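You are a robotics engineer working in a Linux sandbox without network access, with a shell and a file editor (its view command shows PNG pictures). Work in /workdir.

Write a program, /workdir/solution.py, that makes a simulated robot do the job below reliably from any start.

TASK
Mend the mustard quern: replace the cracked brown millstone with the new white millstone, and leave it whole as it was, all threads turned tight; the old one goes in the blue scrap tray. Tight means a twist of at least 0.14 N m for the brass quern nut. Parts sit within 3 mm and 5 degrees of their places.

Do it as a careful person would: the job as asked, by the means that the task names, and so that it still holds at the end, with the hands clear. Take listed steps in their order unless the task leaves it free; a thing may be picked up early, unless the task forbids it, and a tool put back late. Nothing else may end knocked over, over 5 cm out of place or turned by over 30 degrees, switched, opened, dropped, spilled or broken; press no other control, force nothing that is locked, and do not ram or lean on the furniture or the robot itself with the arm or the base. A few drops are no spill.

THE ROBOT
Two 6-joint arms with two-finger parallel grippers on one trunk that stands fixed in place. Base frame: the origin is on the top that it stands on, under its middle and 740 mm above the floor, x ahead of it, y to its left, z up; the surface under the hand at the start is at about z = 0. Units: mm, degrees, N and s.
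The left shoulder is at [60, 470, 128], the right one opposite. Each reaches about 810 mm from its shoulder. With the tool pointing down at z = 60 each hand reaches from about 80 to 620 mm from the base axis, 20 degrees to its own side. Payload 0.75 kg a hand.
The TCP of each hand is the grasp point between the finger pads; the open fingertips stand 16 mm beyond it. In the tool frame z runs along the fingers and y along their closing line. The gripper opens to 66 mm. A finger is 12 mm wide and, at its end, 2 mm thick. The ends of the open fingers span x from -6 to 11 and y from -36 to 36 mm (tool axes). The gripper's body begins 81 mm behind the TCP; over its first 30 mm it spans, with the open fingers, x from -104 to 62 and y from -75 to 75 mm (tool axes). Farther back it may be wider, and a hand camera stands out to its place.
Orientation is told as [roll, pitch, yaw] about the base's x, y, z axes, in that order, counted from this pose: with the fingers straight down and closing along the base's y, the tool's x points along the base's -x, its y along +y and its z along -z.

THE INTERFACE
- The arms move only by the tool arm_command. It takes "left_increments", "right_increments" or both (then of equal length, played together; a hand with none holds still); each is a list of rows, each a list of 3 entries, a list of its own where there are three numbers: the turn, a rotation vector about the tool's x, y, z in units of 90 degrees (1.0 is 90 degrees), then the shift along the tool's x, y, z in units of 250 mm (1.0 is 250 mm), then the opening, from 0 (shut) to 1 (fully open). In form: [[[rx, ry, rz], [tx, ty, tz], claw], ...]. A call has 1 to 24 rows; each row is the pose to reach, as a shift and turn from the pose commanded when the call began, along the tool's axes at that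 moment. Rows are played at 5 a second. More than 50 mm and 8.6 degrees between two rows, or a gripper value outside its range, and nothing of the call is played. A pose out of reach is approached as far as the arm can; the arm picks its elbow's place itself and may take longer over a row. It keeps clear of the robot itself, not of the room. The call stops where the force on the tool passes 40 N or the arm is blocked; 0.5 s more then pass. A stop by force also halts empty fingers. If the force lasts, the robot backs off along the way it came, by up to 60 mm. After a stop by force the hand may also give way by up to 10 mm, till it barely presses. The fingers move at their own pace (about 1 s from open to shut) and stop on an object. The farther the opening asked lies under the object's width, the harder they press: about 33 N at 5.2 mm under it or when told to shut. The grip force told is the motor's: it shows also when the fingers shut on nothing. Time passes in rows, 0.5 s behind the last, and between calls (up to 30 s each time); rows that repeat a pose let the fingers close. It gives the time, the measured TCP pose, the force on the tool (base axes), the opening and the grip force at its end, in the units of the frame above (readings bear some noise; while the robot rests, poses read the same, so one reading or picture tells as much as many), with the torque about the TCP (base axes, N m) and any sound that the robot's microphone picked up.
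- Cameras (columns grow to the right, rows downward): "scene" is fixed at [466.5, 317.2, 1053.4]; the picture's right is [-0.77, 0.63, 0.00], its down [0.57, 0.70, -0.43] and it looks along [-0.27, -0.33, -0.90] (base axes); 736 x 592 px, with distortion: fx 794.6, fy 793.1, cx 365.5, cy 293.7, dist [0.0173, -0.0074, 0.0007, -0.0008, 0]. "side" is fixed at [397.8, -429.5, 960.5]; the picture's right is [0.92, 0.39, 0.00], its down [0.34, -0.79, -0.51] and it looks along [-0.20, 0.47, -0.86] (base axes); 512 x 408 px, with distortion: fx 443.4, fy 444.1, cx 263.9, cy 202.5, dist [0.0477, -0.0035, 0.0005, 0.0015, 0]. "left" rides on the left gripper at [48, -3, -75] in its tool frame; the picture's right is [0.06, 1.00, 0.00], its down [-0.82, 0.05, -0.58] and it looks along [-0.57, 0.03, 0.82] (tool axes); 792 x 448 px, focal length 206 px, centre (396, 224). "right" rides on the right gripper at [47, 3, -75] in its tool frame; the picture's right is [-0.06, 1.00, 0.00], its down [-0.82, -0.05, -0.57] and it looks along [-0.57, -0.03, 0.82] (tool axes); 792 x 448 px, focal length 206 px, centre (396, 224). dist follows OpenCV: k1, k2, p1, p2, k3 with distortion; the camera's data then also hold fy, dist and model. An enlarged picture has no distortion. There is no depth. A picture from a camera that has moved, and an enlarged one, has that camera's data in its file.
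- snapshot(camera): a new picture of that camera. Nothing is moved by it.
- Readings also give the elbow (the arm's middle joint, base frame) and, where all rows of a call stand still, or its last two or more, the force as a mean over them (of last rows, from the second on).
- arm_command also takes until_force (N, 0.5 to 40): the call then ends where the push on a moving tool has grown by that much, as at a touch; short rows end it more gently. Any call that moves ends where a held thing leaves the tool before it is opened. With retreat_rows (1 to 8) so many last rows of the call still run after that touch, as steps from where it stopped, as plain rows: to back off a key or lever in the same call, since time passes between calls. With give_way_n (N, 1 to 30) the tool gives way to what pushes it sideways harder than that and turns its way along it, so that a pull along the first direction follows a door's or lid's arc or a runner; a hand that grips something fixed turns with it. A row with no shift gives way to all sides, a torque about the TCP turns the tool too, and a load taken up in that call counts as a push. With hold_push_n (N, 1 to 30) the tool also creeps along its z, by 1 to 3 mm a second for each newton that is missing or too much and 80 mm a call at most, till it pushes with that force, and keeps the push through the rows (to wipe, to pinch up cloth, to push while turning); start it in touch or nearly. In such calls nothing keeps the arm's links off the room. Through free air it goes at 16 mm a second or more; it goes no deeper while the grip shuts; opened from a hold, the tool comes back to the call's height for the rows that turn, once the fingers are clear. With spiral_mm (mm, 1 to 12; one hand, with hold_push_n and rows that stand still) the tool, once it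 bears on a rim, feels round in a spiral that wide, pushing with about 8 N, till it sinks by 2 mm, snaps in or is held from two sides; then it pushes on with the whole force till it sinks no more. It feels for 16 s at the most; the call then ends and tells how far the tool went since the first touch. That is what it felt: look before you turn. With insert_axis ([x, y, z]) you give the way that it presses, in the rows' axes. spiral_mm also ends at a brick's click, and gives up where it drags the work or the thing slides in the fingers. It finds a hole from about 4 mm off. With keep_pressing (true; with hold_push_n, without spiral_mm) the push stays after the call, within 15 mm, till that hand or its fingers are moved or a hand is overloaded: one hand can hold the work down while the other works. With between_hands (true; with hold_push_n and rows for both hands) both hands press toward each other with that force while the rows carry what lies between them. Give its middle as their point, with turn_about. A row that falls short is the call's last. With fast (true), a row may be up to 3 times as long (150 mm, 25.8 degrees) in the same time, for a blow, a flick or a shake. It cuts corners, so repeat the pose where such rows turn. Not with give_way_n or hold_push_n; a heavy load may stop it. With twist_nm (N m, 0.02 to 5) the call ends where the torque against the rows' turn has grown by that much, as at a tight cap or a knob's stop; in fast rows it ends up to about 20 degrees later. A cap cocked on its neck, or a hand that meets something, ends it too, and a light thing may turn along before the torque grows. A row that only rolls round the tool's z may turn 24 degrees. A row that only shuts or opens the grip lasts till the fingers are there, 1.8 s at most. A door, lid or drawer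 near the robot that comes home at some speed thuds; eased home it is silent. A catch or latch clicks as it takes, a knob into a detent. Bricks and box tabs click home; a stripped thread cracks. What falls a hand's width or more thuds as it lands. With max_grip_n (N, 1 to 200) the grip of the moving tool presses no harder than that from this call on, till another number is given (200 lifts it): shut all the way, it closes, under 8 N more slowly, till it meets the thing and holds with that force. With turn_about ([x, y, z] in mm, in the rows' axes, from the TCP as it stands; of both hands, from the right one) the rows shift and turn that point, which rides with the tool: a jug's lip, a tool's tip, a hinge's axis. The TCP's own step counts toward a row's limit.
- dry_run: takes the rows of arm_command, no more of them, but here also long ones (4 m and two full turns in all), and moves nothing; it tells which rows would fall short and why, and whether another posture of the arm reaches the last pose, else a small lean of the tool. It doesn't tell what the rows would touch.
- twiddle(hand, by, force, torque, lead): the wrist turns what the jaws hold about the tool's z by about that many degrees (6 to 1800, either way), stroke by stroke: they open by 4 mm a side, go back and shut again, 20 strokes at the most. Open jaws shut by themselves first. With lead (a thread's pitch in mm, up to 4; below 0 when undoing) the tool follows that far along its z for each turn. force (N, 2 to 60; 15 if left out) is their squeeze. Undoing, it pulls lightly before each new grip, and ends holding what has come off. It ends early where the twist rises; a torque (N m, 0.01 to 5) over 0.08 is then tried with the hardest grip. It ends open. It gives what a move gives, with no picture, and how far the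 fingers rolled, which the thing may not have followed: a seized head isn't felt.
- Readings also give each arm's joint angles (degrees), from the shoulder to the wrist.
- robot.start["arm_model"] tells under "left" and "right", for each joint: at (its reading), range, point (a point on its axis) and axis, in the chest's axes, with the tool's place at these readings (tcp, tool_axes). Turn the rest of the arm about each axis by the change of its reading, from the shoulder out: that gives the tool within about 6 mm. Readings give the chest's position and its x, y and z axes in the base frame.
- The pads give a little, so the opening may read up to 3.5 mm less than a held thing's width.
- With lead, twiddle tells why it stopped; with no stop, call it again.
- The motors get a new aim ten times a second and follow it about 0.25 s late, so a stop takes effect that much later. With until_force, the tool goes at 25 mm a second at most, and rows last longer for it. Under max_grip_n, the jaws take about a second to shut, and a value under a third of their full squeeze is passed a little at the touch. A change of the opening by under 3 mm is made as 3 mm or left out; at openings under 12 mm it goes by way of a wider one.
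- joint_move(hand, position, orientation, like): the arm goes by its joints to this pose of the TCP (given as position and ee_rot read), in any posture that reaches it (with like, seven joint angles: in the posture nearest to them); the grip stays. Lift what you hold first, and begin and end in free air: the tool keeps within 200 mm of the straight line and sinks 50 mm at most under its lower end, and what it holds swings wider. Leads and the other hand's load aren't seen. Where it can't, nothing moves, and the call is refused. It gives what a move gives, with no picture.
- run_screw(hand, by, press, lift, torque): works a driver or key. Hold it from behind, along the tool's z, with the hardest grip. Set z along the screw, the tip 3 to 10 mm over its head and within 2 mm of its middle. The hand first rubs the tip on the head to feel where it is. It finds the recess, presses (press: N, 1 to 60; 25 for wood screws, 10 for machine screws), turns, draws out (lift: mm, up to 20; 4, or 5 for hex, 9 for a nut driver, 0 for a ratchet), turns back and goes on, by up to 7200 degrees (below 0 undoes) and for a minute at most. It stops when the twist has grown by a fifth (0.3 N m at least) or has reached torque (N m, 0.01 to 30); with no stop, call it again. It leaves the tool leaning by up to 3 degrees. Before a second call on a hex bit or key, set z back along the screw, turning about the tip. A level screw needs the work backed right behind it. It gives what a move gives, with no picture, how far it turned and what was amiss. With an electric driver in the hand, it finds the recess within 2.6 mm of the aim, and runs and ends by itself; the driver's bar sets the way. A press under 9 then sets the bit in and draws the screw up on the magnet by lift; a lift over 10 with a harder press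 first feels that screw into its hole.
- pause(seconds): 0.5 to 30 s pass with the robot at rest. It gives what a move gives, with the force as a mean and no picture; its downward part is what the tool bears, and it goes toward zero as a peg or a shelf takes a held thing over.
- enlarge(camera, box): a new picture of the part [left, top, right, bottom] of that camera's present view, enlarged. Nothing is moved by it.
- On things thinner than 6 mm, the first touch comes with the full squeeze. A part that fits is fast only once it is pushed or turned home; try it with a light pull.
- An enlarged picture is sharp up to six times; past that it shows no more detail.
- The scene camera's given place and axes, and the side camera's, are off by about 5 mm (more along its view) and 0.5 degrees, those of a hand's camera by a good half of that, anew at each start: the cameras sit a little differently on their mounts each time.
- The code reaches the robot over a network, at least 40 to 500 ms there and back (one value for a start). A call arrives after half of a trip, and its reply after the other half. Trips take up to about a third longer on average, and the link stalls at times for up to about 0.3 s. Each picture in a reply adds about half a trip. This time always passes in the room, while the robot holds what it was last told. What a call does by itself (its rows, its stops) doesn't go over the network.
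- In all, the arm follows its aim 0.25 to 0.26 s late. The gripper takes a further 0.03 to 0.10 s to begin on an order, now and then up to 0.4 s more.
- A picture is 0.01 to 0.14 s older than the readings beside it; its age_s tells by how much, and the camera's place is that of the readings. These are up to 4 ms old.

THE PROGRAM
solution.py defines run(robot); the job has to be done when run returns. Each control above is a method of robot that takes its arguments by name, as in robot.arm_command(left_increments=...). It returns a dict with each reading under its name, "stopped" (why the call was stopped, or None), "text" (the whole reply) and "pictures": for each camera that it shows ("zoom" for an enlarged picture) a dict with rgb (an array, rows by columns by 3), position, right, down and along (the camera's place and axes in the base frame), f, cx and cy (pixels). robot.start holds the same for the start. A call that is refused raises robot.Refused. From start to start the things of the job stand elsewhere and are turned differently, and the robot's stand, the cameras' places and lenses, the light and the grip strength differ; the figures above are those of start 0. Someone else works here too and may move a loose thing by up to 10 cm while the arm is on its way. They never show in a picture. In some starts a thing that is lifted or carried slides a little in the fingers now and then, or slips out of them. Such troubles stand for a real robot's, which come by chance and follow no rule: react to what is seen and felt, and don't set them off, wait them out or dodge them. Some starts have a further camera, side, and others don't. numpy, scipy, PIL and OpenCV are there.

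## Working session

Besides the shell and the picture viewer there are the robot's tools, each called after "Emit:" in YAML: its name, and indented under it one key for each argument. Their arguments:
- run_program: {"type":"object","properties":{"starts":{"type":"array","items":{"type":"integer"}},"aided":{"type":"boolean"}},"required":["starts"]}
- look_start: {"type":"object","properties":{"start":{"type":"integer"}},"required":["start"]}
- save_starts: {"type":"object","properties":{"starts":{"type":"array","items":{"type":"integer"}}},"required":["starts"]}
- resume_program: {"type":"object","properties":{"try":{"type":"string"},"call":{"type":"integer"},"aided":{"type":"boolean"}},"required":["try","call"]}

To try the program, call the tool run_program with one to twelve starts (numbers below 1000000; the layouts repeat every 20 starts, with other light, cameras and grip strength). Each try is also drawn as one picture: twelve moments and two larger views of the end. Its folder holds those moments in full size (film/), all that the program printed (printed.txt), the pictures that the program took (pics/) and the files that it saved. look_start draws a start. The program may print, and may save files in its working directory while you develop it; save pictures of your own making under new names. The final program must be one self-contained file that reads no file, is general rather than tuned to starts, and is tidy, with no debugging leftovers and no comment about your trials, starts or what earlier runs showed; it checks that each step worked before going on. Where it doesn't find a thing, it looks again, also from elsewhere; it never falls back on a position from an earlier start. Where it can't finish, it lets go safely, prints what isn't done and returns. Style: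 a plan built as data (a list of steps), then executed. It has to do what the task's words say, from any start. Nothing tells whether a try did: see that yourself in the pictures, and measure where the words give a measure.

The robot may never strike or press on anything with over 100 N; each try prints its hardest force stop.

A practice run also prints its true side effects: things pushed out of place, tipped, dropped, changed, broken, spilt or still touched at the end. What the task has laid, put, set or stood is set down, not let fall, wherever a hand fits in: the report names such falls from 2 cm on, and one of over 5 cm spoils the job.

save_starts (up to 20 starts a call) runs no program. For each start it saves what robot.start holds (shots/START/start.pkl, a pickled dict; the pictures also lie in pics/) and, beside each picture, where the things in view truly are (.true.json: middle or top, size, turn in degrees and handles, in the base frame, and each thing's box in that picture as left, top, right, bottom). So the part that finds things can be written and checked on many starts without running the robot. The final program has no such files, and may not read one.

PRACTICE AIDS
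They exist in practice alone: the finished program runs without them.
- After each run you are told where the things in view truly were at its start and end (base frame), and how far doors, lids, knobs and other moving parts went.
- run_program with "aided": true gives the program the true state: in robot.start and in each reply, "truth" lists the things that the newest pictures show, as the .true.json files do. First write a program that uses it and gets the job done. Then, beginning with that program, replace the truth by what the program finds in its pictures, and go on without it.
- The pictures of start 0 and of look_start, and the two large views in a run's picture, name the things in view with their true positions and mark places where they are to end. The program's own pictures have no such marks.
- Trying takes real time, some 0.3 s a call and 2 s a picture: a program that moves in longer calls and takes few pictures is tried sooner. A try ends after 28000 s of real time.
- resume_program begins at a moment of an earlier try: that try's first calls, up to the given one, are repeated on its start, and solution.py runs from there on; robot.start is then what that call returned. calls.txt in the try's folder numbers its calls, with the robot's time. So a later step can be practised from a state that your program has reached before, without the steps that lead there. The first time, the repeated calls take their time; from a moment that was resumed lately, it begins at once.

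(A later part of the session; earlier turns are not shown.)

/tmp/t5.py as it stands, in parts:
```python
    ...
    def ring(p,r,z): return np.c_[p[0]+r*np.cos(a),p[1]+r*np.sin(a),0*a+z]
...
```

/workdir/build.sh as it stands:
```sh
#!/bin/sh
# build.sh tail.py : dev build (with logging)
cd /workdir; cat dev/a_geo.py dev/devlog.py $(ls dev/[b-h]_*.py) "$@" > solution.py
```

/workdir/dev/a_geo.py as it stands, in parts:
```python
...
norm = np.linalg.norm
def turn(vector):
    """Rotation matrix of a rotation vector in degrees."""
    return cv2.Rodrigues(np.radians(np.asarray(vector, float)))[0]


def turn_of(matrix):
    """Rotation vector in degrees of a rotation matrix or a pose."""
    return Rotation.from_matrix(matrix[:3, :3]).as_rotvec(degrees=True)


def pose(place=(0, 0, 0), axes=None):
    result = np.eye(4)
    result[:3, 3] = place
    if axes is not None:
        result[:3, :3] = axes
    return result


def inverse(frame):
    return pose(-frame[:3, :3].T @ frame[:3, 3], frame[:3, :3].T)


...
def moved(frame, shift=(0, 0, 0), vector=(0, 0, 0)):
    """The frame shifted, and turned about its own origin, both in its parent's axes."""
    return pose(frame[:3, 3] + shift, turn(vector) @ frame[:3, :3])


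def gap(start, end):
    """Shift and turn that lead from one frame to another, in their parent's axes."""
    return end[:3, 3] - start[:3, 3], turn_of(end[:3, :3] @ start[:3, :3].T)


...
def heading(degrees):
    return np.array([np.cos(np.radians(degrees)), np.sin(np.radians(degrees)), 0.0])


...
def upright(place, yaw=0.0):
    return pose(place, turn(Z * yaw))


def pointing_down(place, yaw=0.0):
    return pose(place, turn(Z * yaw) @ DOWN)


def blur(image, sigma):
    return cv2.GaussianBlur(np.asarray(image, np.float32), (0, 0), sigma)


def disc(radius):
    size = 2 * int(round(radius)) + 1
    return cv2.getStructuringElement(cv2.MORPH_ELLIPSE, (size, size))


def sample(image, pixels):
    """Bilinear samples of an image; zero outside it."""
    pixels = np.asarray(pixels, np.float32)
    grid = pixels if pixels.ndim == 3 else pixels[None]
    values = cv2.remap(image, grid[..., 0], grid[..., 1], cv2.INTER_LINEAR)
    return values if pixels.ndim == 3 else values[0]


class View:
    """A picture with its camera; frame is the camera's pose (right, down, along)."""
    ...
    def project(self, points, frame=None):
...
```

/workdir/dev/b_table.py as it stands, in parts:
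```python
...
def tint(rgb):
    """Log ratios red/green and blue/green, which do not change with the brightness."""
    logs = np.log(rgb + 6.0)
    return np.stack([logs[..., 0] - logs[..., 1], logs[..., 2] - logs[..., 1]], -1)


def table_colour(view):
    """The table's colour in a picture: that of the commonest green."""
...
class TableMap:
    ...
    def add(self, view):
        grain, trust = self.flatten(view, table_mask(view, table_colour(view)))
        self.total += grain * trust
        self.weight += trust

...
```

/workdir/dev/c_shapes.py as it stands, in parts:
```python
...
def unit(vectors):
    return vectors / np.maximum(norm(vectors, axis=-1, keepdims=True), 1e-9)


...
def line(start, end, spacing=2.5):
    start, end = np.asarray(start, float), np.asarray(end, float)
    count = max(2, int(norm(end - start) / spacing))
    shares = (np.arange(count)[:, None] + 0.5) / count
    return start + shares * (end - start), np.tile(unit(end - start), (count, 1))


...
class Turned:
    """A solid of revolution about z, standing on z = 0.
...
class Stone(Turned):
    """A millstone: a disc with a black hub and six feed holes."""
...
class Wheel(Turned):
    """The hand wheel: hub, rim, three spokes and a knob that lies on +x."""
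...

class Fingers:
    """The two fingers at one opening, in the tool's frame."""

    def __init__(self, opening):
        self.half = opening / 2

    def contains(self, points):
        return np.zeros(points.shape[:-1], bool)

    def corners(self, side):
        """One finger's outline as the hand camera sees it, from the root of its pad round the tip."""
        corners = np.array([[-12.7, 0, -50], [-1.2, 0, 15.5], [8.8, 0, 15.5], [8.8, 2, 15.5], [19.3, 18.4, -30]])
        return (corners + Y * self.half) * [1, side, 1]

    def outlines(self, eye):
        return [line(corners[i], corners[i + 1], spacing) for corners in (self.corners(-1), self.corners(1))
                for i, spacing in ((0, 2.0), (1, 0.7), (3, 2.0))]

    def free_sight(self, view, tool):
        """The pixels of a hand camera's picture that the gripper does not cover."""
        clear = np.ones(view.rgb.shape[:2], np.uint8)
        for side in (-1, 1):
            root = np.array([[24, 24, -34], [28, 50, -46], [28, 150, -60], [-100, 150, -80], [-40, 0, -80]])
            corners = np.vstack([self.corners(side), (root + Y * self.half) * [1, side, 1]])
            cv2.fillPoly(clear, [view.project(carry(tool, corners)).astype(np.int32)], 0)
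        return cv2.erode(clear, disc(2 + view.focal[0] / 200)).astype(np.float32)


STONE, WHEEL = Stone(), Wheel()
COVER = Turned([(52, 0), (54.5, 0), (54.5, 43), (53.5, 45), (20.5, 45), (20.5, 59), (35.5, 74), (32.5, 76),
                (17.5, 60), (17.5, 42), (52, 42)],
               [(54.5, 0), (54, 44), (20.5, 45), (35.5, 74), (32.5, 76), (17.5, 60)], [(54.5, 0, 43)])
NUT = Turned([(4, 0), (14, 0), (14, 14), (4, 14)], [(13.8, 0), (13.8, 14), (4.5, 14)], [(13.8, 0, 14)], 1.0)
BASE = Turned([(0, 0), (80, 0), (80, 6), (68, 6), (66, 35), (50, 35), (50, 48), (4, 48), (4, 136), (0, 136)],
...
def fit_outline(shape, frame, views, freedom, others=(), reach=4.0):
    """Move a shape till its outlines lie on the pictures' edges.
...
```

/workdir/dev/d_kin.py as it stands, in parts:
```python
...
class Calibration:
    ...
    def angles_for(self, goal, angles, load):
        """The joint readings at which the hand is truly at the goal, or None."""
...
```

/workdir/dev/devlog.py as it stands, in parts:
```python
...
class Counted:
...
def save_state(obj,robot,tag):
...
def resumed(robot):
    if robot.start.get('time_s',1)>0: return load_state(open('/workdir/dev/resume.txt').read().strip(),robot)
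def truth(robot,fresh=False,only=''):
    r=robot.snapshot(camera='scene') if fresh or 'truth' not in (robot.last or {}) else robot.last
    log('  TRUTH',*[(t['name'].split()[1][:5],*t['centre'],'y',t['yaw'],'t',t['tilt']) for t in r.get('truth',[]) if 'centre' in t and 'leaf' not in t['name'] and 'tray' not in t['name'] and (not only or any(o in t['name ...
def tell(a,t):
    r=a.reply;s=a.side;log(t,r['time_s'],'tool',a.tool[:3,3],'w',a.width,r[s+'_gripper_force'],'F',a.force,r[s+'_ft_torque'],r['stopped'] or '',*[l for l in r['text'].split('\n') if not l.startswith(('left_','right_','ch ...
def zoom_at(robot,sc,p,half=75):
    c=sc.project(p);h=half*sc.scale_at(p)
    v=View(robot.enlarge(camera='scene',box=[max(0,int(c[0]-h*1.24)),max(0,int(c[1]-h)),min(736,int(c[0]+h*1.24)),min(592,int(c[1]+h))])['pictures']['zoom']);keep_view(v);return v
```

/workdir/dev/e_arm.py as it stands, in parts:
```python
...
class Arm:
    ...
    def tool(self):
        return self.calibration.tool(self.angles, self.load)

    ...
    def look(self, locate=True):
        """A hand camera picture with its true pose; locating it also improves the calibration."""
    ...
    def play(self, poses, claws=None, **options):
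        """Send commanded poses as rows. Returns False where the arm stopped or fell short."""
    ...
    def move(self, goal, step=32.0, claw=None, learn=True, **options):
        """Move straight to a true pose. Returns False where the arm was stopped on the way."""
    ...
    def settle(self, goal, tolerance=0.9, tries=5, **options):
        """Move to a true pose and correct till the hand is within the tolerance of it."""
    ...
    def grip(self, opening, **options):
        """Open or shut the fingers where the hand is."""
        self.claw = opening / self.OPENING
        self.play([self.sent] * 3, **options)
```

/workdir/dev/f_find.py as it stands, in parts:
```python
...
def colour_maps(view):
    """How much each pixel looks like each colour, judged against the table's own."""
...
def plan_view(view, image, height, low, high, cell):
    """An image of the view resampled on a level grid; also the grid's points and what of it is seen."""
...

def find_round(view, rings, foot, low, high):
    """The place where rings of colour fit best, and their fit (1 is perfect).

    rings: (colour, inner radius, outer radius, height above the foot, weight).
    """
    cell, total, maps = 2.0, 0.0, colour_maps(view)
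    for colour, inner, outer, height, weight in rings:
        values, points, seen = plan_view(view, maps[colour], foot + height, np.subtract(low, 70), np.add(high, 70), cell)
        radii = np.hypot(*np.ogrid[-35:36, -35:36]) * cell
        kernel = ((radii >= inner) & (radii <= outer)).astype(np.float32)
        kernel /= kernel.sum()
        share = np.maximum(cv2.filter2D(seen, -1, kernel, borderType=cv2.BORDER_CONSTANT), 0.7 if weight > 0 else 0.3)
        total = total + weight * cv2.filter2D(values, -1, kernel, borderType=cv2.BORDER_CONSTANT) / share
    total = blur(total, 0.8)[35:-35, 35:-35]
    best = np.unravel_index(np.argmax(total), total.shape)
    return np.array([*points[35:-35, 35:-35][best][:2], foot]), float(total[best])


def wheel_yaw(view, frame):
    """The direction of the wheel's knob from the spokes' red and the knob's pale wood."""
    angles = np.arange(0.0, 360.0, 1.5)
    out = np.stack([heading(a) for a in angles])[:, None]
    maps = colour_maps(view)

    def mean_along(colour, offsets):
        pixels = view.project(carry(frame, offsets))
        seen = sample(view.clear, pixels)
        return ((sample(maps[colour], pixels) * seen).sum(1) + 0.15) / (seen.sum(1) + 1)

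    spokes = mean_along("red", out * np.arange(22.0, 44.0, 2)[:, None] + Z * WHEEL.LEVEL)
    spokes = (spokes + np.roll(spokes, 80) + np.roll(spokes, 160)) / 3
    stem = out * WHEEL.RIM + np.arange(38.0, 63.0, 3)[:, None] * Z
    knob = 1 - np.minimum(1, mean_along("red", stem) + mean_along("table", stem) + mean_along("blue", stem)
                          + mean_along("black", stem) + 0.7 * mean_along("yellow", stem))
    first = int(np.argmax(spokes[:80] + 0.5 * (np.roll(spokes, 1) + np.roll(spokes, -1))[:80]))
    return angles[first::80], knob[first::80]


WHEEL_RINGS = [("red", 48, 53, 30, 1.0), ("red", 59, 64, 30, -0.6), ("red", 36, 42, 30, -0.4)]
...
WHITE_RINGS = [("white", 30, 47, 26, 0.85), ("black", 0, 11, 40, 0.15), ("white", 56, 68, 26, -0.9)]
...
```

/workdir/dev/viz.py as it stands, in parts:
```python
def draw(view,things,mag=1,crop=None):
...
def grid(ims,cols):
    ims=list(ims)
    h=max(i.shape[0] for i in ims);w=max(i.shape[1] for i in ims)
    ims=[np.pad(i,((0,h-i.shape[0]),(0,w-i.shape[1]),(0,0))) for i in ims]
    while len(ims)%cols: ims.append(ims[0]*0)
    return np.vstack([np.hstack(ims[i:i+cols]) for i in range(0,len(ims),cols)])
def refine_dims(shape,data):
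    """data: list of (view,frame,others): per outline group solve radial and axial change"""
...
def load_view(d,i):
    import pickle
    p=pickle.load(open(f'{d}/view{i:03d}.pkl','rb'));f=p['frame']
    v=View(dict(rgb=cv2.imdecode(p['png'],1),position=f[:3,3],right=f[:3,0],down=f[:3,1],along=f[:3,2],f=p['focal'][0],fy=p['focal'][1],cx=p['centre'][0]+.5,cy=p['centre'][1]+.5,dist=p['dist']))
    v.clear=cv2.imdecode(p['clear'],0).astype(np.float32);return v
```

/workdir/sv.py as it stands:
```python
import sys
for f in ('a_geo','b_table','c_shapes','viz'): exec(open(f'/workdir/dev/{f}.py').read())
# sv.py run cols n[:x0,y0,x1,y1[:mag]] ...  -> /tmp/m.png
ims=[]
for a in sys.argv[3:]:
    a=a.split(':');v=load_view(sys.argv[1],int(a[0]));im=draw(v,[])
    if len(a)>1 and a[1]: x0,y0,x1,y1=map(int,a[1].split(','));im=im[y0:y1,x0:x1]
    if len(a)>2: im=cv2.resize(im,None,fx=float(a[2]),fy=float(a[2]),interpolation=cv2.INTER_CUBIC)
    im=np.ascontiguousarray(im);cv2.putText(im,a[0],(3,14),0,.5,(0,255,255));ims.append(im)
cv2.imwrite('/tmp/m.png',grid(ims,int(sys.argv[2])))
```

View /tmp/m.png

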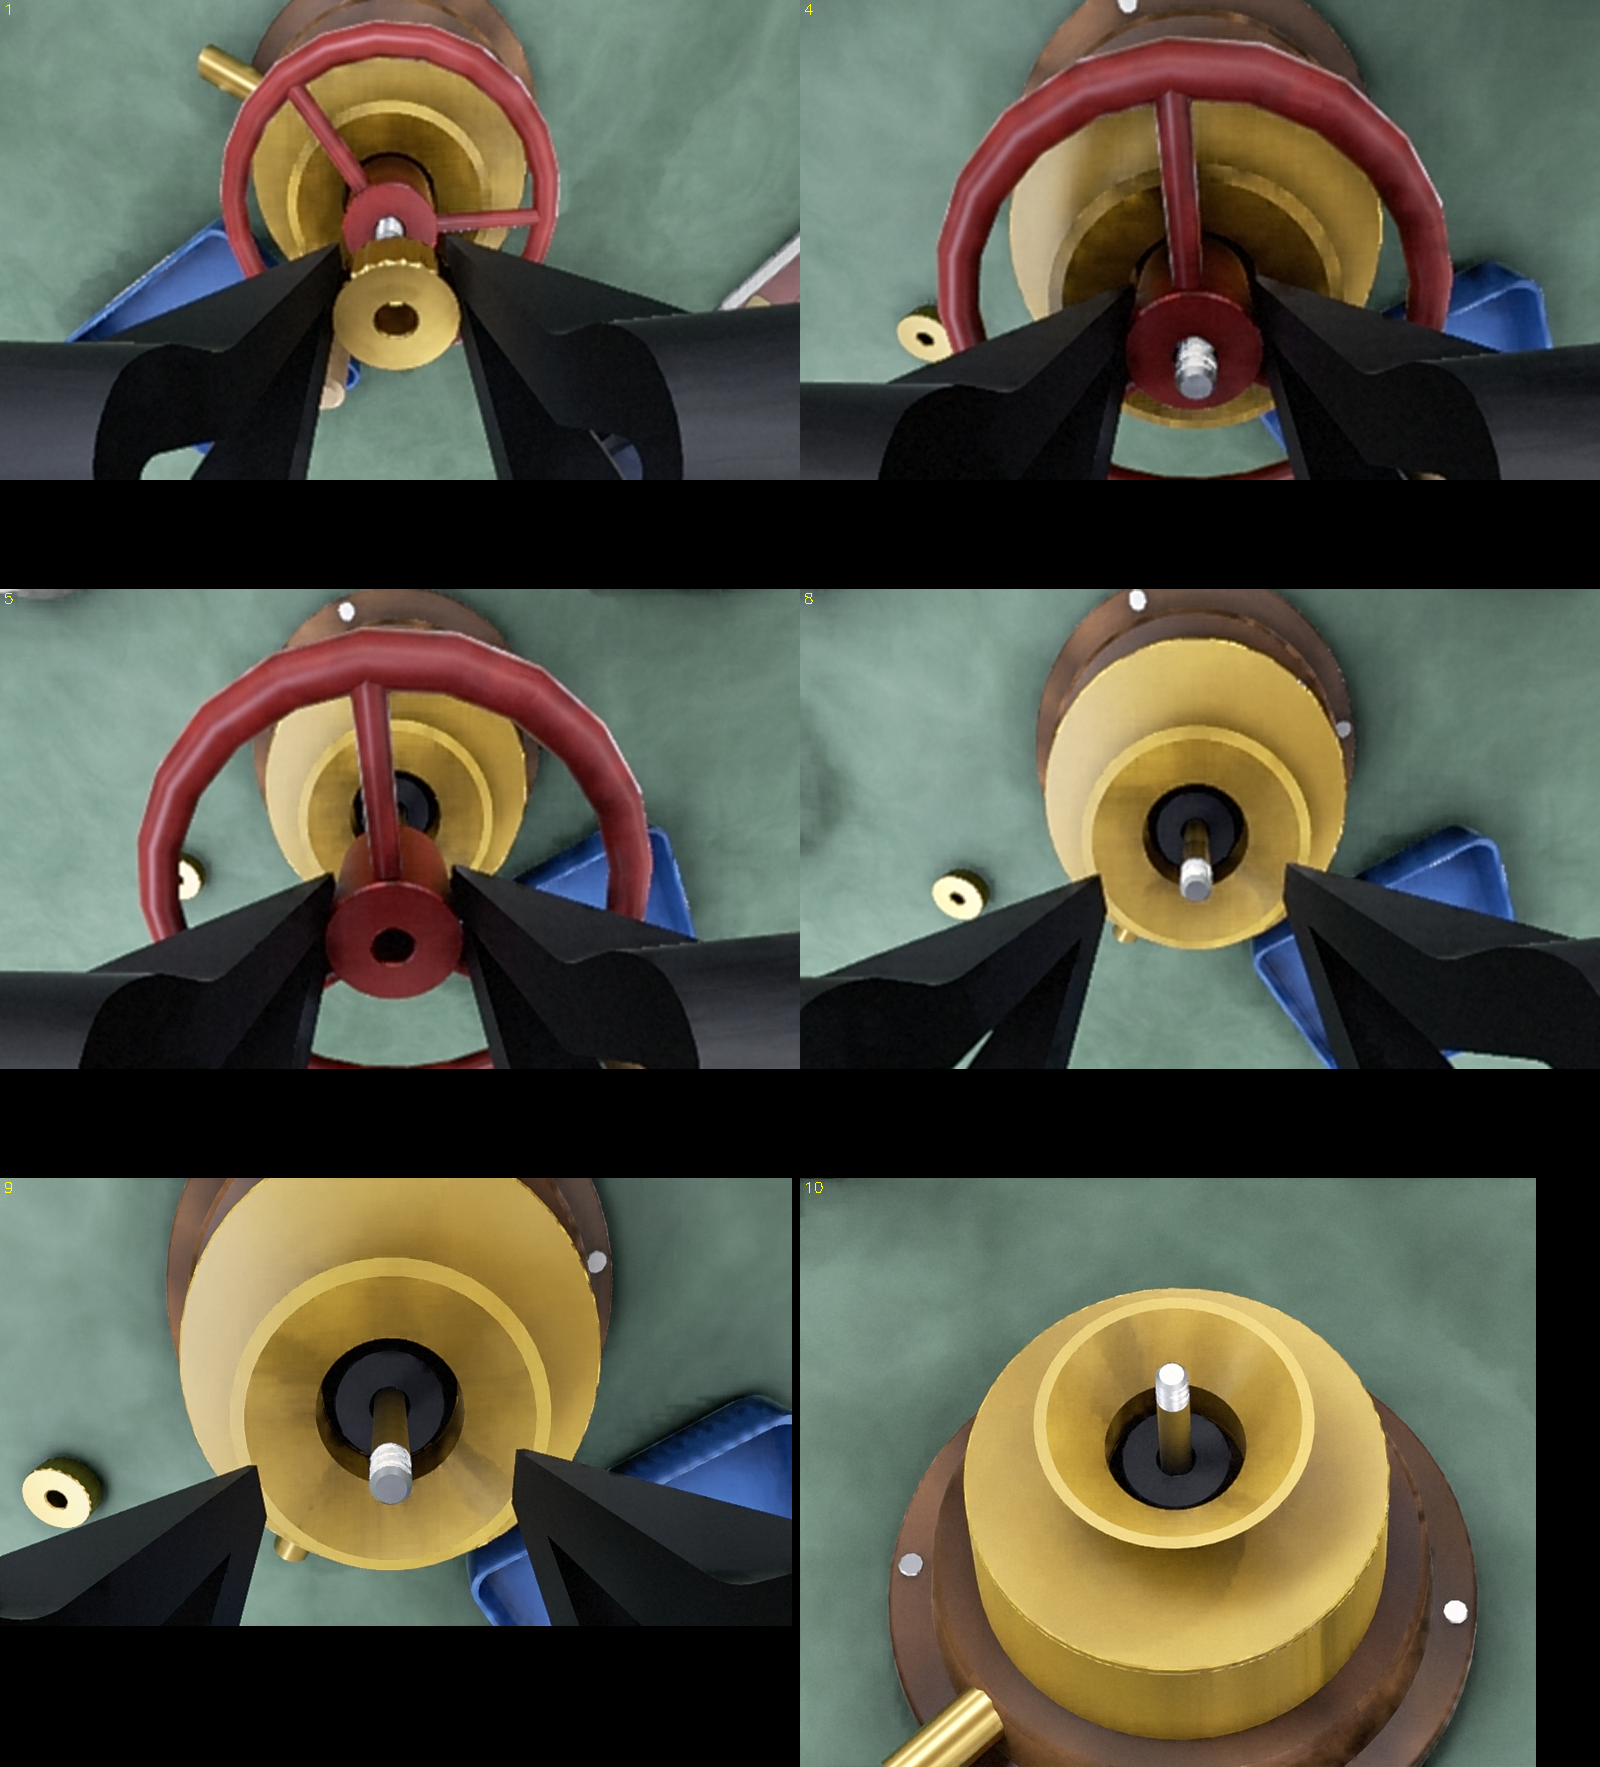

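```bash
cd /workdir; head -3 runs/010_start0/calls.txt; tail -3 runs/010_start0/calls.txt
cat > dev/env.py <<'E'
import os,sys,glob
os.chdir('/tmp')
for f in ['a_geo','devlog']+[os.path.basename(p)[:-3] for p in sorted(glob.glob('/workdir/dev/[b-h]_*.py'))]+['viz']: exec(compile(open(f'/workdir/dev/{f}.py').read(),f,'exec'))
def log(*a): print(*[round(x,2) if isinstance(x,float) else x for x in a])
R='/workdir/runs/'
E
cat > /tmp/t.py <<'E'
exec(open('/workdir/dev/env.py').read())
vs=[load_view(R+'010_start0',i) for i in (7,8,9)]
v10=load_view(R+'010_start0',10)
v9=vs[2];v9.frame=vs[1].frame
C=upright([191.3,-73,34.5])
for rims in ([(54.5,0),(54,45),(35.5,76),(32.3,76),(18,60),(18,45)],):
    S=Turned(COVER.section,rims,[(54.5,0,43)]);S.solid=cv2.erode(S.solid.astype(np.uint8),disc(5))>0
    F,s=fit_outline(S,C,vs,[3,3,.01,0,0,0]);print(F[:3,3],s)
    refine_dims(S,[(v,F,[]) for v in vs])
    F2,s=fit_outline(S,F,[v10],[3,3,.01,0,0,0]);print(F2[:3,3],s)
    refine_dims(S,[(v,F,[]) for v in vs]+[(v10,F2,[])])
cv2.imwrite('/tmp/m.png',grid([draw(vs[0],[(S,F)],3,500),draw(v9,[(S,F)],1,500),draw(v10,[(S,F2)],1,500)],3))
E
python3 /tmp/t.py
```

```text
1 2.5 s arm_command
2 5.5 s arm_command
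3 5.7 s snapshot
87 183.9 s enlarge
88 187.3 s arm_command
89 187.4 s enlarge
[191.77 -72.78  34.5 ] 0.5196145905024088
    0 381 dr,dz [ 1.4 -3.5] near 0.23 w 0.10
    1 342 dr,dz [0.6 0.1] near 0.94 w 0.86
    2 240 dr,dz [-0.1 -0.2] near 0.94 w 0.66
    3 222 dr,dz [-0.1 -0.5] near 0.92 w 0.63
    4 135 dr,dz [-0.2  0.5] near 0.93 w 1.00
    5 135 dr,dz [-0.6  1.5] near 0.70 w 0.47
[190.72 -73.67  34.5 ] 0.672566371681416
    0 517 dr,dz [0.1 0.2] near 0.33 w 0.13
    1 477 dr,dz [ 0.5 -0.1] near 0.96 w 0.74
    2 329 dr,dz [-0.2 -0.1] near 0.95 w 0.57
    3 303 dr,dz [-0.2 -0.6] near 0.94 w 0.54
    4 180 dr,dz [-0.2  0.7] near 0.94 w 0.87
    5 180 dr,dz [-0.3 -0. ] near 0.73 w 0.41
    6 17 dr,dz [-0. -0.] near 1.00 w 0.51
    7 17 dr,dz [-0.1  0. ] near 1.00 w 0.51
```

View /tmp/m.png

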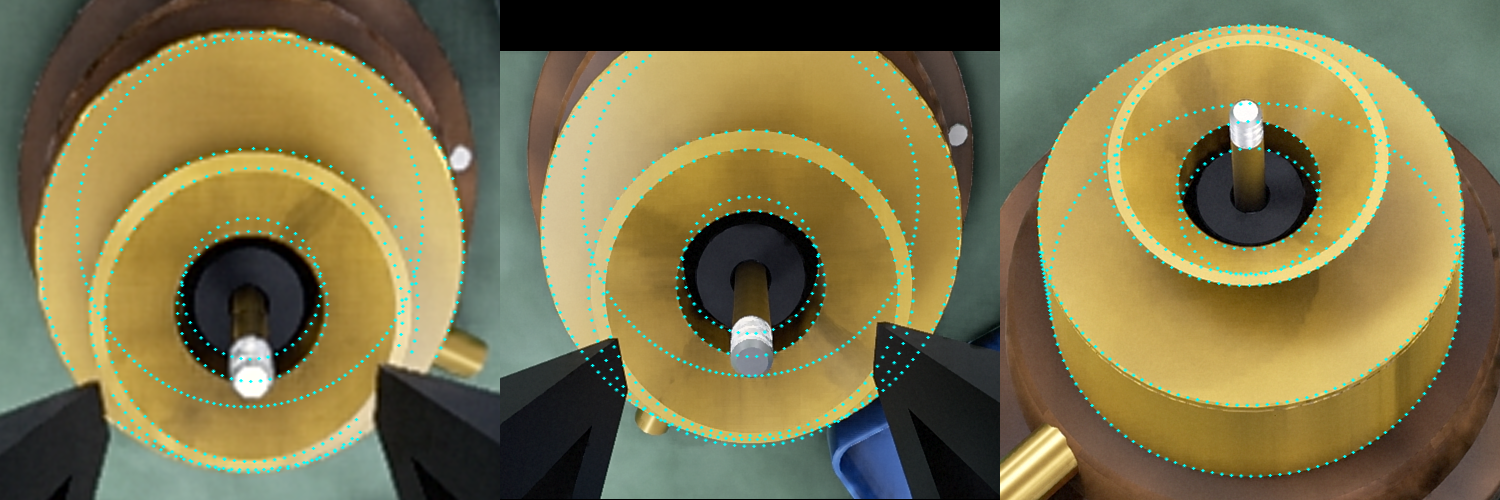

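```bash
cd /workdir; python3 - <<'E'
import re
p='/workdir/dev/c_shapes.py';s=open(p).read()
a=s.index('COVER = Turned');b=s.index('NUT = Turned')
s=s[:a]+'''COVER = Turned([(51, 0), (54.5, 0), (54.5, 45), (21, 45), (21, 60.5), (35.3, 75.8), (32.2, 75.8), (17.8, 60.8),
                (17.8, 42), (51, 42)],
               [(54.5, 0), (54.5, 45), (21, 45), (35.3, 75.8), (32.2, 75.6), (17.8, 60.8)], [(54.5, 0, 45)])
'''+s[b:]
open(p,'w').write(s)
E
echo /workdir/runs/010_start0/state_cover.pkl > dev/resume.txt
cat > dev/x6.py <<'E'
def run(robot):
    robot=Counted(robot)
    arms,sc,N,W,C=resumed(robot)
    a=arms['right'];q=np.array([191.6,-72.9,0]);C=upright(q+34.5*Z)
    G=pointing_down(q+106.6*Z,30)@pose([-2.5,0,0])
    a.settle(moved(G,22*Z),claw=15/66,tries=2);a.settle(G,tries=2);tell(a,'in neck');truth(robot,only='cover')
    a.grip(66);tell(a,'spread');truth(robot,only='cover');a.look(False)
    a.move(moved(G,25*Z),learn=False);tell(a,'lifted');truth(robot,only='cover')
    for i in range(3):
        a.play([a.sent]*10);tell(a,'wait');truth(robot,only='cover')
    a.move(moved(G,-1*Z),learn=False);tell(a,'down');a.grip(15);truth(robot,only='cover')
    a.move(pointing_down(q+200*Z,30))
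    # rim grip, hand leaning out along direction u
    for az in (-30,):
        u=heading(az);along=unit(u*14.3+Z*15.2)
        zt=-along;yt=np.cross(zt,np.cross(Z,u));xt=np.cross(yt,zt)
        opts=[pose(q+u*33.75+Z*110.3+along*(16-15),np.array([s*xt,s*yt,zt]).T)@pose([-2.5,0,0]) for s in (1,-1)]
        for G in opts:
            an=a.calibration.angles_for(G,a.angles,0);log(G,an)
        G=min(opts,key=lambda G:norm(gap(a.tool,G)[1]))
    a.move(moved(G@pose([0,0,-50]),30*Z),claw=18/66);a.look();a.settle(G@pose([0,0,-25]),tries=2);v=a.look()
    C2,s=fit_outline(COVER,C,[v],[3,3,2,0,0,0]);log('cover',C2[:3,3],s)
    a.settle(G,tries=2);tell(a,'at rim');truth(robot,only='cover')
    a.grip(0);tell(a,'pinched');truth(robot,only='cover');a.look(False)
    hold=inverse(C)@a.tool
    a.move(moved(G,30*Z),learn=False);tell(a,'lifted');truth(robot,only='cover')
    a.move(moved(G,115*Z));tell(a,'lifted');truth(robot,only='cover');v=a.look()
    H,s=fit_outline(COVER,a.tool@inverse(hold),[v],[3,3,3,5,5,0]);log('cover in hand',H[:3,3],turn_of(H),s)
    for i in range(2):
        a.play([a.sent]*20);tell(a,'wait');truth(robot,only='cover')
    save_state((arms,sc,N,W,C,H),robot,'coverup')
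    zoom_at(robot,sc,q+120*Z,110)
E
./build.sh dev/x6.py
```

```text
(no output)
```

Emit:
resume_program:
  try: "010_start0"
  call: 87
  aided: true

```text
start 0: the program ran to its end; ended at 239 s after 25 calls; force stops 0; side effects: quern cover is still touched; picture: runs/011_start0/film.png
truly, at the start (base frame, mm): new white millstone middle [147.0, -279.0, 21.0], turned 156.0 degrees; yellow stone cover middle [182.0, -70.0, 73.0], turned 90.0 degrees; red hand wheel middle [182.0, -69.0, 122.0], turned 90.0 degrees; brass quern nut middle [182.0, -70.0, 133.0], turned 90.0 degrees; quern scrap top [233.0, 105.0, 4.0], turned 60.0 degrees
truly, at the end (base frame, mm): new white millstone middle [147.0, -279.0, 21.0], turned 156.0 degrees; yellow stone cover middle [184.0, -71.0, 185.0], turned 93.0 degrees; red hand wheel middle [290.0, -297.0, 32.0], turned 92.0 degrees; brass quern nut middle [302.0, -167.0, 7.0], turned 11.0 degrees; cracked brown millstone middle [182.0, -70.0, 69.0], turned 90.0 degrees; quern scrap top [233.0, 105.0, 4.0], turned 60.0 degrees; blue scrap tray middle [233.0, 105.0, 15.0], turned 60.0 degrees; quern leaflet middle [-166.0, 38.0, 133.0], turned 89.0 degrees
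```

```bash
cd /workdir; grep -v settle runs/011_start0/log.txt | cut -c1-220; python3 sv.py runs/011_start0 3 1:146,50,646,350 3:146,50,646,350 4:146,50,646,350 5:146,50,646,350 6::0.6
```

```text
in neck 188.1 tool [193.22 -72.17 107.11] w 14.6 0.1 F [-0.1  0.4  0.6] [-0.1, -0.02, 0.04] 
  TRUTH ('stone', 182.0, -70.0, 73.0, 'y', 90.0, 't', 0)
spread 194.1 tool [193.23 -72.07 107.21] w 24.5 0.0 F [-0.8 -0.8  0.2] [-0.07, -0.04, 0.0] 
  TRUTH ('stone', 182.0, -70.0, 73.0, 'y', 90.0, 't', 0)
  view 1
lifted 196.3 tool [193.89 -73.21 128.12] w 24.5 0.0 F [-0.5 -0.1 -1.4] [0.07, 0.05, 0.0] 
  TRUTH ('stone', 183.0, -72.0, 94.0, 'y', 90.0, 't', 1)
wait 199.1 tool [194.09 -73.1  128.51] w 24.7 0.1 F [-0.1 -0.7 -1.9] [0.01, -0.01, 0.01] 
  TRUTH ('stone', 183.0, -72.0, 94.0, 'y', 90.0, 't', 1)
wait 201.9 tool [193.78 -72.81 128.47] w 24.7 0.1 F [ 1.5  2.3 -1. ] [-0.13, -0.01, 0.0] 
  TRUTH ('stone', 183.0, -71.0, 94.0, 'y', 90.0, 't', 1)
wait 204.6 tool [193.57 -72.52 128.74] w 24.7 0.0 F [0.7 3.5 0.6] [-0.14, 0.04, 0.01] 
  TRUTH ('stone', 182.0, -71.0, 95.0, 'y', 90.0, 't', 1)
down 207.1 tool [195.16 -71.44 107.08] w 24.7 0.1 F [1.9 2.8 5.8] [-0.36, -0.02, 0.0] 
  TRUTH ('stone', 184.0, -70.0, 73.0, 'y', 90.0, 't', 0)
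[[  0.5    0.63  -0.59 220.17]
 [  0.87  -0.36   0.34 -92.28]
 [  0.    -0.69  -0.73 111.03]
 [  0.     0.     0.     1.  ]] [ 49.21  15.06 103.35  47.87  71.32 152.11]
[[ -0.5   -0.63  -0.59 222.67]
 [ -0.87   0.36   0.34 -87.95]
 [  0.     0.69  -0.73 111.03]
 [  0.     0.     0.     1.  ]] [ 49.33  15.9  102.05  47.8   71.66 -27.47]
  look right news [-0.14 -0.14 -0.56 -0.05 -0.24 -0.11] 6.58 [65.    0.88  0.32  0.68] rest [ 0.21  0.04 -0.51] [-0.07 -0.13 -0.05]
  view 2
  look right news [-0.05 -0.59  0.33  0.02 -0.34 -0.05] 4.21 [28.    1.    0.51  0.62] rest [ 0.38 -0.13 -0.27] [-0.06 -0.11 -0.02]
  view 3
cover [193.38 -72.63  34.7 ] 0.9
at rim 222.4 tool [222.17 -87.31 111.34] w 17.8 0.1 F [ 0.  -0.5 -0.4] [0.02, -0.11, -0.09] 
  TRUTH ('stone', 184.0, -70.0, 73.0, 'y', 90.0, 't', 0)
pinched 223.8 tool [221.28 -86.31 112.12] w 1.9 32.9 F [-0.6  0.   1.5] [-0.09, 0.16, 0.03] 
  TRUTH ('stone', 183.0, -69.0, 74.0, 'y', 92.0, 't', 1)
  view 4
lifted 226.0 tool [221.09 -88.55 138.73] w 1.9 33.3 F [-1.5 -0.2 -2.8] [0.06, -0.13, -0.11] 
  TRUTH ('stone', 182.0, -72.0, 100.0, 'y', 93.0, 't', 2)
lifted 228.7 tool [223.2  -87.63 222.61] w 1.9 33.4 F [ 1.5  1.4 -1.1] [-0.07, -0.02, 0.04] 
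  TRUTH ('stone', 184.0, -71.0, 184.0, 'y', 93.0, 't', 2)
  look right news [ 0.02  1.47  0.35 -0.29 -0.06 -0.04] 0.49 [45.    0.98  0.42  0.7 ] rest [0.15 0.02 0.03] [ 0.   -0.04 -0.02]
  view 5
cover in hand [195.12 -74.71 146.  ] [-0.3  -1.91  0.28] 0.91
wait 233.7 tool [222.87 -87.66 223.55] w 1.9 33.0 F [ 1.6  1.2 -1.6] [-0.09, -0.04, 0.05] 
  TRUTH ('stone', 184.0, -71.0, 185.0, 'y', 93.0, 't', 3)
wait 238.4 tool [222.97 -87.64 224.03] w 1.9 33.0 F [ 0.9  1.6 -2.8] [-0.07, -0.01, 0.05] 
  TRUTH ('stone', 184.0, -71.0, 185.0, 'y', 93.0, 't', 3)
== STATE coverup call 111
  view 6
```

View /tmp/m.png

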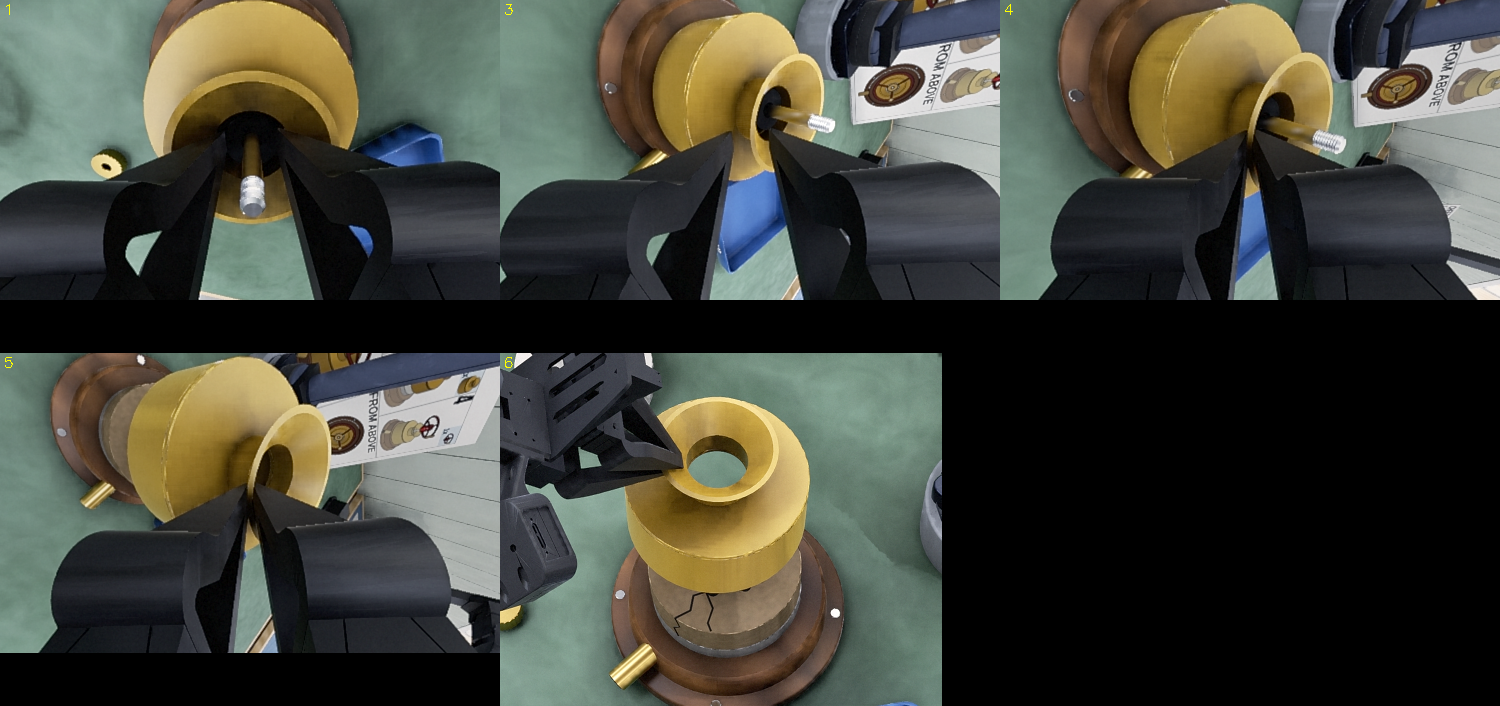

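```bash
cd /workdir
python3 - <<'E'
p='/workdir/dev/f_find.py';s=open(p).read()
a=s.index('def find_round');b=s.index('def wheel_yaw')
s=s[:a]+'''def find_rings(view, rings, foot, low, high, yaws=None):
    """The upright frame between two corners at which rings of colour fit best, and their fit (up to 1).

    rings: (colour, inner radius, outer radius, height above the foot, weight).
    With yaws the rings are oblong, like the tray, and tried at each of these turns.
    """
    cell, maps = 2.0, colour_maps(view)
    half = int(max(ring[2] for ring in rings) / cell * (1 if yaws is None else 1.5)) + 1
    layers = [plan_view(view, maps[colour], foot + height, np.subtract(low, half * cell), np.add(high, half * cell), cell)
              for colour, _, _, height, _ in rings]
    offsets, found = np.moveaxis(np.mgrid[-half:half + 1, -half:half + 1] * cell, 0, -1), []
    for yaw in yaws or [0]:
        radii = norm(offsets, axis=-1)
        if yaws:
            radii = np.maximum(np.abs(offsets @ heading(yaw)[:2]) - Tray.OBLONG, np.abs(offsets @ heading(yaw + 90)[:2]))
        total = 0.0
        for (_, inner, outer, _, weight), (values, points, seen) in zip(rings, layers):
            kernel = ((radii >= inner) & (radii <= outer)).astype(np.float32)
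            kernel /= kernel.sum()
            share = np.maximum(cv2.filter2D(seen, -1, kernel), 0.6 if weight > 0 else 0.3)
            total = total + weight * cv2.filter2D(values, -1, kernel) / share
        total = blur(total, 0.8)[half:-half, half:-half]
        best = np.unravel_index(np.argmax(total), total.shape)
        found.append((upright([*points[half:-half, half:-half][best][:2], foot], yaw), float(total[best])))
    return max(found, key=lambda entry: entry[1])


def find_leaflet(view, facing):
    """The frame of the standing leaflet, whose front looks roughly toward a point; None if there is none."""
    maps = colour_maps(view)
    paper = blur(maps["white"], 2)
    beside = blur(maps["table"], 2) - paper
    across, up = np.meshgrid(np.linspace(-1, 1, 9), [0.04, 0.2, 0.4, 0.6, 0.8])
    face = Leaflet.on_front(across.ravel() * 0.95, up.ravel())
    flanks = Leaflet.on_front(np.repeat([-1.08, 1.08], 6), np.tile(np.linspace(0, 0.8, 6), 2))
    ground = Leaflet.on_front(np.linspace(-1, 1, 12), np.zeros(12)) + 14 * X

    def fit(places, yaw):
        def mean(image, points):
            return sample(image, view.project(places[:, None] + points @ turn(Z * yaw).T)).mean(1)
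        return mean(paper, face) + 0.5 * mean(beside, flanks) + 0.5 * mean(beside, ground)

    def grid(low, high, cell):
        return np.mgrid[low[0]:high[0]:cell, low[1]:high[1]:cell, 0:1].reshape(3, -1).T

    def best_of(places, yaws):
        found = []
        for yaw in yaws:
            chosen = places[unit(facing - places) @ heading(yaw) > 0.5]
            if len(chosen):
                scores = fit(chosen, yaw)
                found.append((scores.max(), chosen[scores.argmax()], yaw))
        return max(found, key=lambda entry: entry[0])

    _, place, yaw = best_of(grid([-350, -400], [750, 400], 16.0), np.arange(0, 360, 6))
    score, place, yaw = best_of(grid(place - 24, place + 24, 4.0), yaw + np.arange(-6, 7, 1.5))
    log('leaflet', place, yaw, score)  # DEV
    return upright(place, yaw) if score > 0.7 else None


'''+s[b:]
s+='TRAY_RINGS = [("blue", 0, 50, 15, 0.4), ("blue", 54, 68, 30, 0.6), ("blue", 74, 86, 24, -0.9)]\n'
open(p,'w').write(s)
p='/workdir/dev/c_shapes.py';s=open(p).read()
a=s.index('class Fingers')
s=s[:a]+'''class Tray:
    """The scrap tray, longer along x than along y."""

    HALF, OBLONG, FLOOR, WALL = 70.0, 10.0, 4.0, 3.0
    radius, height = 104.0, 30.0

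    def contains(self, points):
        out = np.maximum(np.abs(points[..., 0]) - self.OBLONG, np.abs(points[..., 1]))
        return (out < self.HALF - 0.5) & (points[..., 2] < np.where(out > self.HALF - self.WALL, self.height - 1, 0))

    def outlines(self, eye):
        curves = []
        for half, height in ((self.HALF, self.height), (self.HALF - self.WALL, self.height), (self.HALF, 0)):
            long, side = half + self.OBLONG, self.HALF - 14
            for s in (-1, 1):
                curves.append(line([-side - self.OBLONG, s * half, height], [side + self.OBLONG, s * half, height], 4))
                curves.append(line([s * long, -side, height], [s * long, side, height], 4))
        return curves


class Leaflet:
    """The instruction card, which stands like a roof with its front toward +x."""

    DEPTH, HALF, HEIGHT = 96.0, 210.0, 265.0

    @classmethod
    def on_front(cls, across, up):
        return np.stack([cls.DEPTH * (1 - up), cls.HALF * across, cls.HEIGHT * up], -1)

    @classmethod
    def distance(cls, points):
        slope = np.abs(points[..., 0]) * cls.HEIGHT + (points[..., 2] - cls.HEIGHT) * cls.DEPTH
        return np.max([slope / np.hypot(cls.DEPTH, cls.HEIGHT), np.abs(points[..., 1]) - cls.HALF,
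                       points[..., 2] - cls.HEIGHT], axis=0)


'''+s[a:]
s=s.replace('STONE, WHEEL = Stone(), Wheel()','STONE, WHEEL, TRAY = Stone(), Wheel(), Tray()')
open(p,'w').write(s)
E
cat > /tmp/t.py <<'E'
exec(open('/workdir/dev/env.py').read())
import json
v=load_view(R+'011_start0',6);c=table_colour(v);rgb=blur(v.rgb,2)
for p in ((400,420),(330,410),(380,470),(450,440)): print(p,tint(rgb[p[1],p[0]])-tint(c),np.log(rgb[p[1],p[0],1]/c[1]))
log=lambda *a:None
for s in range(20):
    st=pickle.load(open(f'/workdir/shots/{s}/start.pkl','rb'));T={}
    for f in sorted(glob.glob(f'/workdir/shots/{s}/pics/*.true.json')):
        for t in json.load(open(f))['things']: T.setdefault(t['name'],t)
    v=View(st['pictures']['scene']);t0=time.time();o=[]
    for n,r,ft,y in (('red hand wheel',WHEEL_RINGS,90,None),('new white millstone',WHITE_RINGS,0,None),('quern scrap',TRAY_RINGS,0,list(range(0,180,12)))):
        F,sc=find_rings(v,r,ft,[-120,-450],[520,450],y)
        o+=[n[:3],np.round(F[:2,3]-(T[n].get('centre') or T[n].get('top'))[:2]) if n in T else '?',round(sc,2)]
    t1=time.time()
    log=lambda *a:o.extend(a[1:])
    L=find_leaflet(v,np.array([150,0,0]))
    print(s,*[round(x,2) if isinstance(x,float) else x for x in o],T.get('quern leaflet',{}).get('centre'),T.get('quern leaflet',{}).get('yaw'),round(t1-t0,1),round(time.time()-t1,1))
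E
python3 /tmp/t.py
```

```text
(400, 420) [ 0.43 -0.13] -0.17403117
(330, 410) [ 0.44 -0.15] -0.30405408
(380, 470) [ 0.43 -0.18] -0.54803383
(450, 440) [ 0.42 -0.11] -0.04727513
0 red [ 8. -5.] 0.73 new [11. -3.] 0.99 que [ 7. -1.] 0.97 [-138.   44.    0.] 354.0 1.379535 None None 1.0 0.3
1 red [-10.   7.] 0.57 new [-11.   6.] 0.99 que [-8. 10.] 0.78 [562. -44.   0.] 177.0 1.4729121 [579.0, -53.0, 133.0] -99.0 1.1 0.3
2 red [ 0. -3.] 0.69 new [ 0. -6.] 0.99 que [ 1. -4.] 0.98 [486.  76.   0.] 181.5 1.2348702 [483.0, 86.0, 133.0] -88.0 1.1 0.3
3 red [4. 3.] 0.75 new [2. 4.] 1.0 que [5. 5.] 0.92 [414. -84.   0.] 184.5 1.2253523 [444.0, -103.0, 133.0] -88.0 0.9 0.3
4 red [2. 7.] 0.78 new [3. 7.] 0.99 que [0. 8.] 0.95 [-182.   -8.    0.] 1.5 1.4874166 None None 0.9 0.2
5 red [-2. -7.] 0.64 new [-3. -8.] 0.99 que [ 0. -6.] 0.77 [-218.   20.    0.] 7.5 1.4982955 None None 0.9 0.3
6 red [-10.  -5.] 0.73 new [-12.  -3.] 0.99 que [-9. -3.] 0.97 [-206.   20.    0.] 6.0 1.5105852 None None 1.0 0.3
7 red [2. 7.] 0.77 new [5. 9.] 1.0 que [2. 9.] 0.9 [-170.  -36.    0.] 4.5 1.4825794 None None 1.1 0.3
8 red [0. 1.] 0.74 new [ 0. -2.] 1.0 que [-3.  1.] 0.81 [-74. 120.   0.] 12.0 1.1259205 [536.0, -33.0, 133.0] -100.0 1.1 0.3
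9 red [-8. -5.] 0.77 new [-13.  -7.] 0.89 que [-7. -8.] 0.99 [198. -36.   0.] 169.5 1.0724087 [529.0, -40.0, 133.0] -70.0 1.0 0.3
10 red [  2. -11.] 0.67 new [  0. -11.] 1.0 que [ -2. -12.] 0.92 [514. 124.   0.] 163.5 1.2281184 [526.0, 138.0, 133.0] -102.0 1.0 0.3
11 red [10. -1.] 0.72 new [10. -3.] 1.0 que [ 8. -1.] 0.97 [542. -12.   0.] 180.0 1.3661109 [565.0, -31.0, 133.0] -76.0 1.0 0.3
12 red [ 0. -3.] 0.7 new [-2. -3.] 0.99 que [1. 1.] 0.62 [-170.  -64.    0.] 0.0 1.5035814 None None 1.0 0.3
13 red [-2. -9.] 0.71 new [  0. -14.] 0.69 que [-1. -4.] 0.91 [-242.   68.    0.] -1.5 1.4712914 None None 1.0 0.3
14 red [-12.  -9.] 0.72 new [-14. -10.] 0.99 que [-12. -10.] 0.97 [526.   8.   0.] 192.0 1.6195182 None None 1.0 0.3
15 red [ 0. 13.] 0.79 new [-1. 11.] 0.99 que [ 1. 17.] 0.74 [506. -76.   0.] 193.5 1.5317419 [504.0, -93.0, 133.0] -78.0 1.0 0.3
16 red [0. 1.] 0.77 new [2. 3.] 0.99 que [ 1. -1.] 0.26 [-194.  112.    0.] 352.5 1.494676 None None 1.0 0.3
17 red [ 4. -7.] 0.81 new [ 3. -6.] 0.99 que [ 3. -4.] 0.95 [-202.  -64.    0.] 355.5 1.4495836 None None 1.0 0.3
18 red [ 6. -1.] 0.7 new [ 4. -2.] 0.99 que [ 6. -4.] 0.96 [514.  36.   0.] 195.0 1.5270404 [510.0, 34.0, 133.0] -76.0 1.0 0.3
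19 red [0. 9.] 0.67 new [-1.  7.] 0.99 que [ 1. 10.] 0.96 [ 82. 116.   0.] 348.0 1.1975018 [570.0, 64.0, 133.0] -110.0 1.1 0.3
```

```bash
cat > /tmp/t.py <<'E'
exec(open('/workdir/dev/env.py').read())
ims=[]
for s in (8,9,19,11):
    v=View(pickle.load(open(f'/workdir/shots/{s}/start.pkl','rb'))['pictures']['scene']);m=colour_maps(v)
    ims.append(cv2.resize(v.rgb[...,::-1].astype(np.uint8),None,fx=.5,fy=.5,interpolation=cv2.INTER_AREA))
    ims.append(cv2.resize((np.dstack([m['white'],np.maximum(m['white'],m['table']*.5),np.maximum(m['white'],m['black']*.4)])*255).astype(np.uint8),None,fx=.5,fy=.5,interpolation=cv2.INTER_AREA))
cv2.imwrite('/tmp/m.png',grid(ims,4))
E
python3 /tmp/t.py
```

```text
(no output)
```

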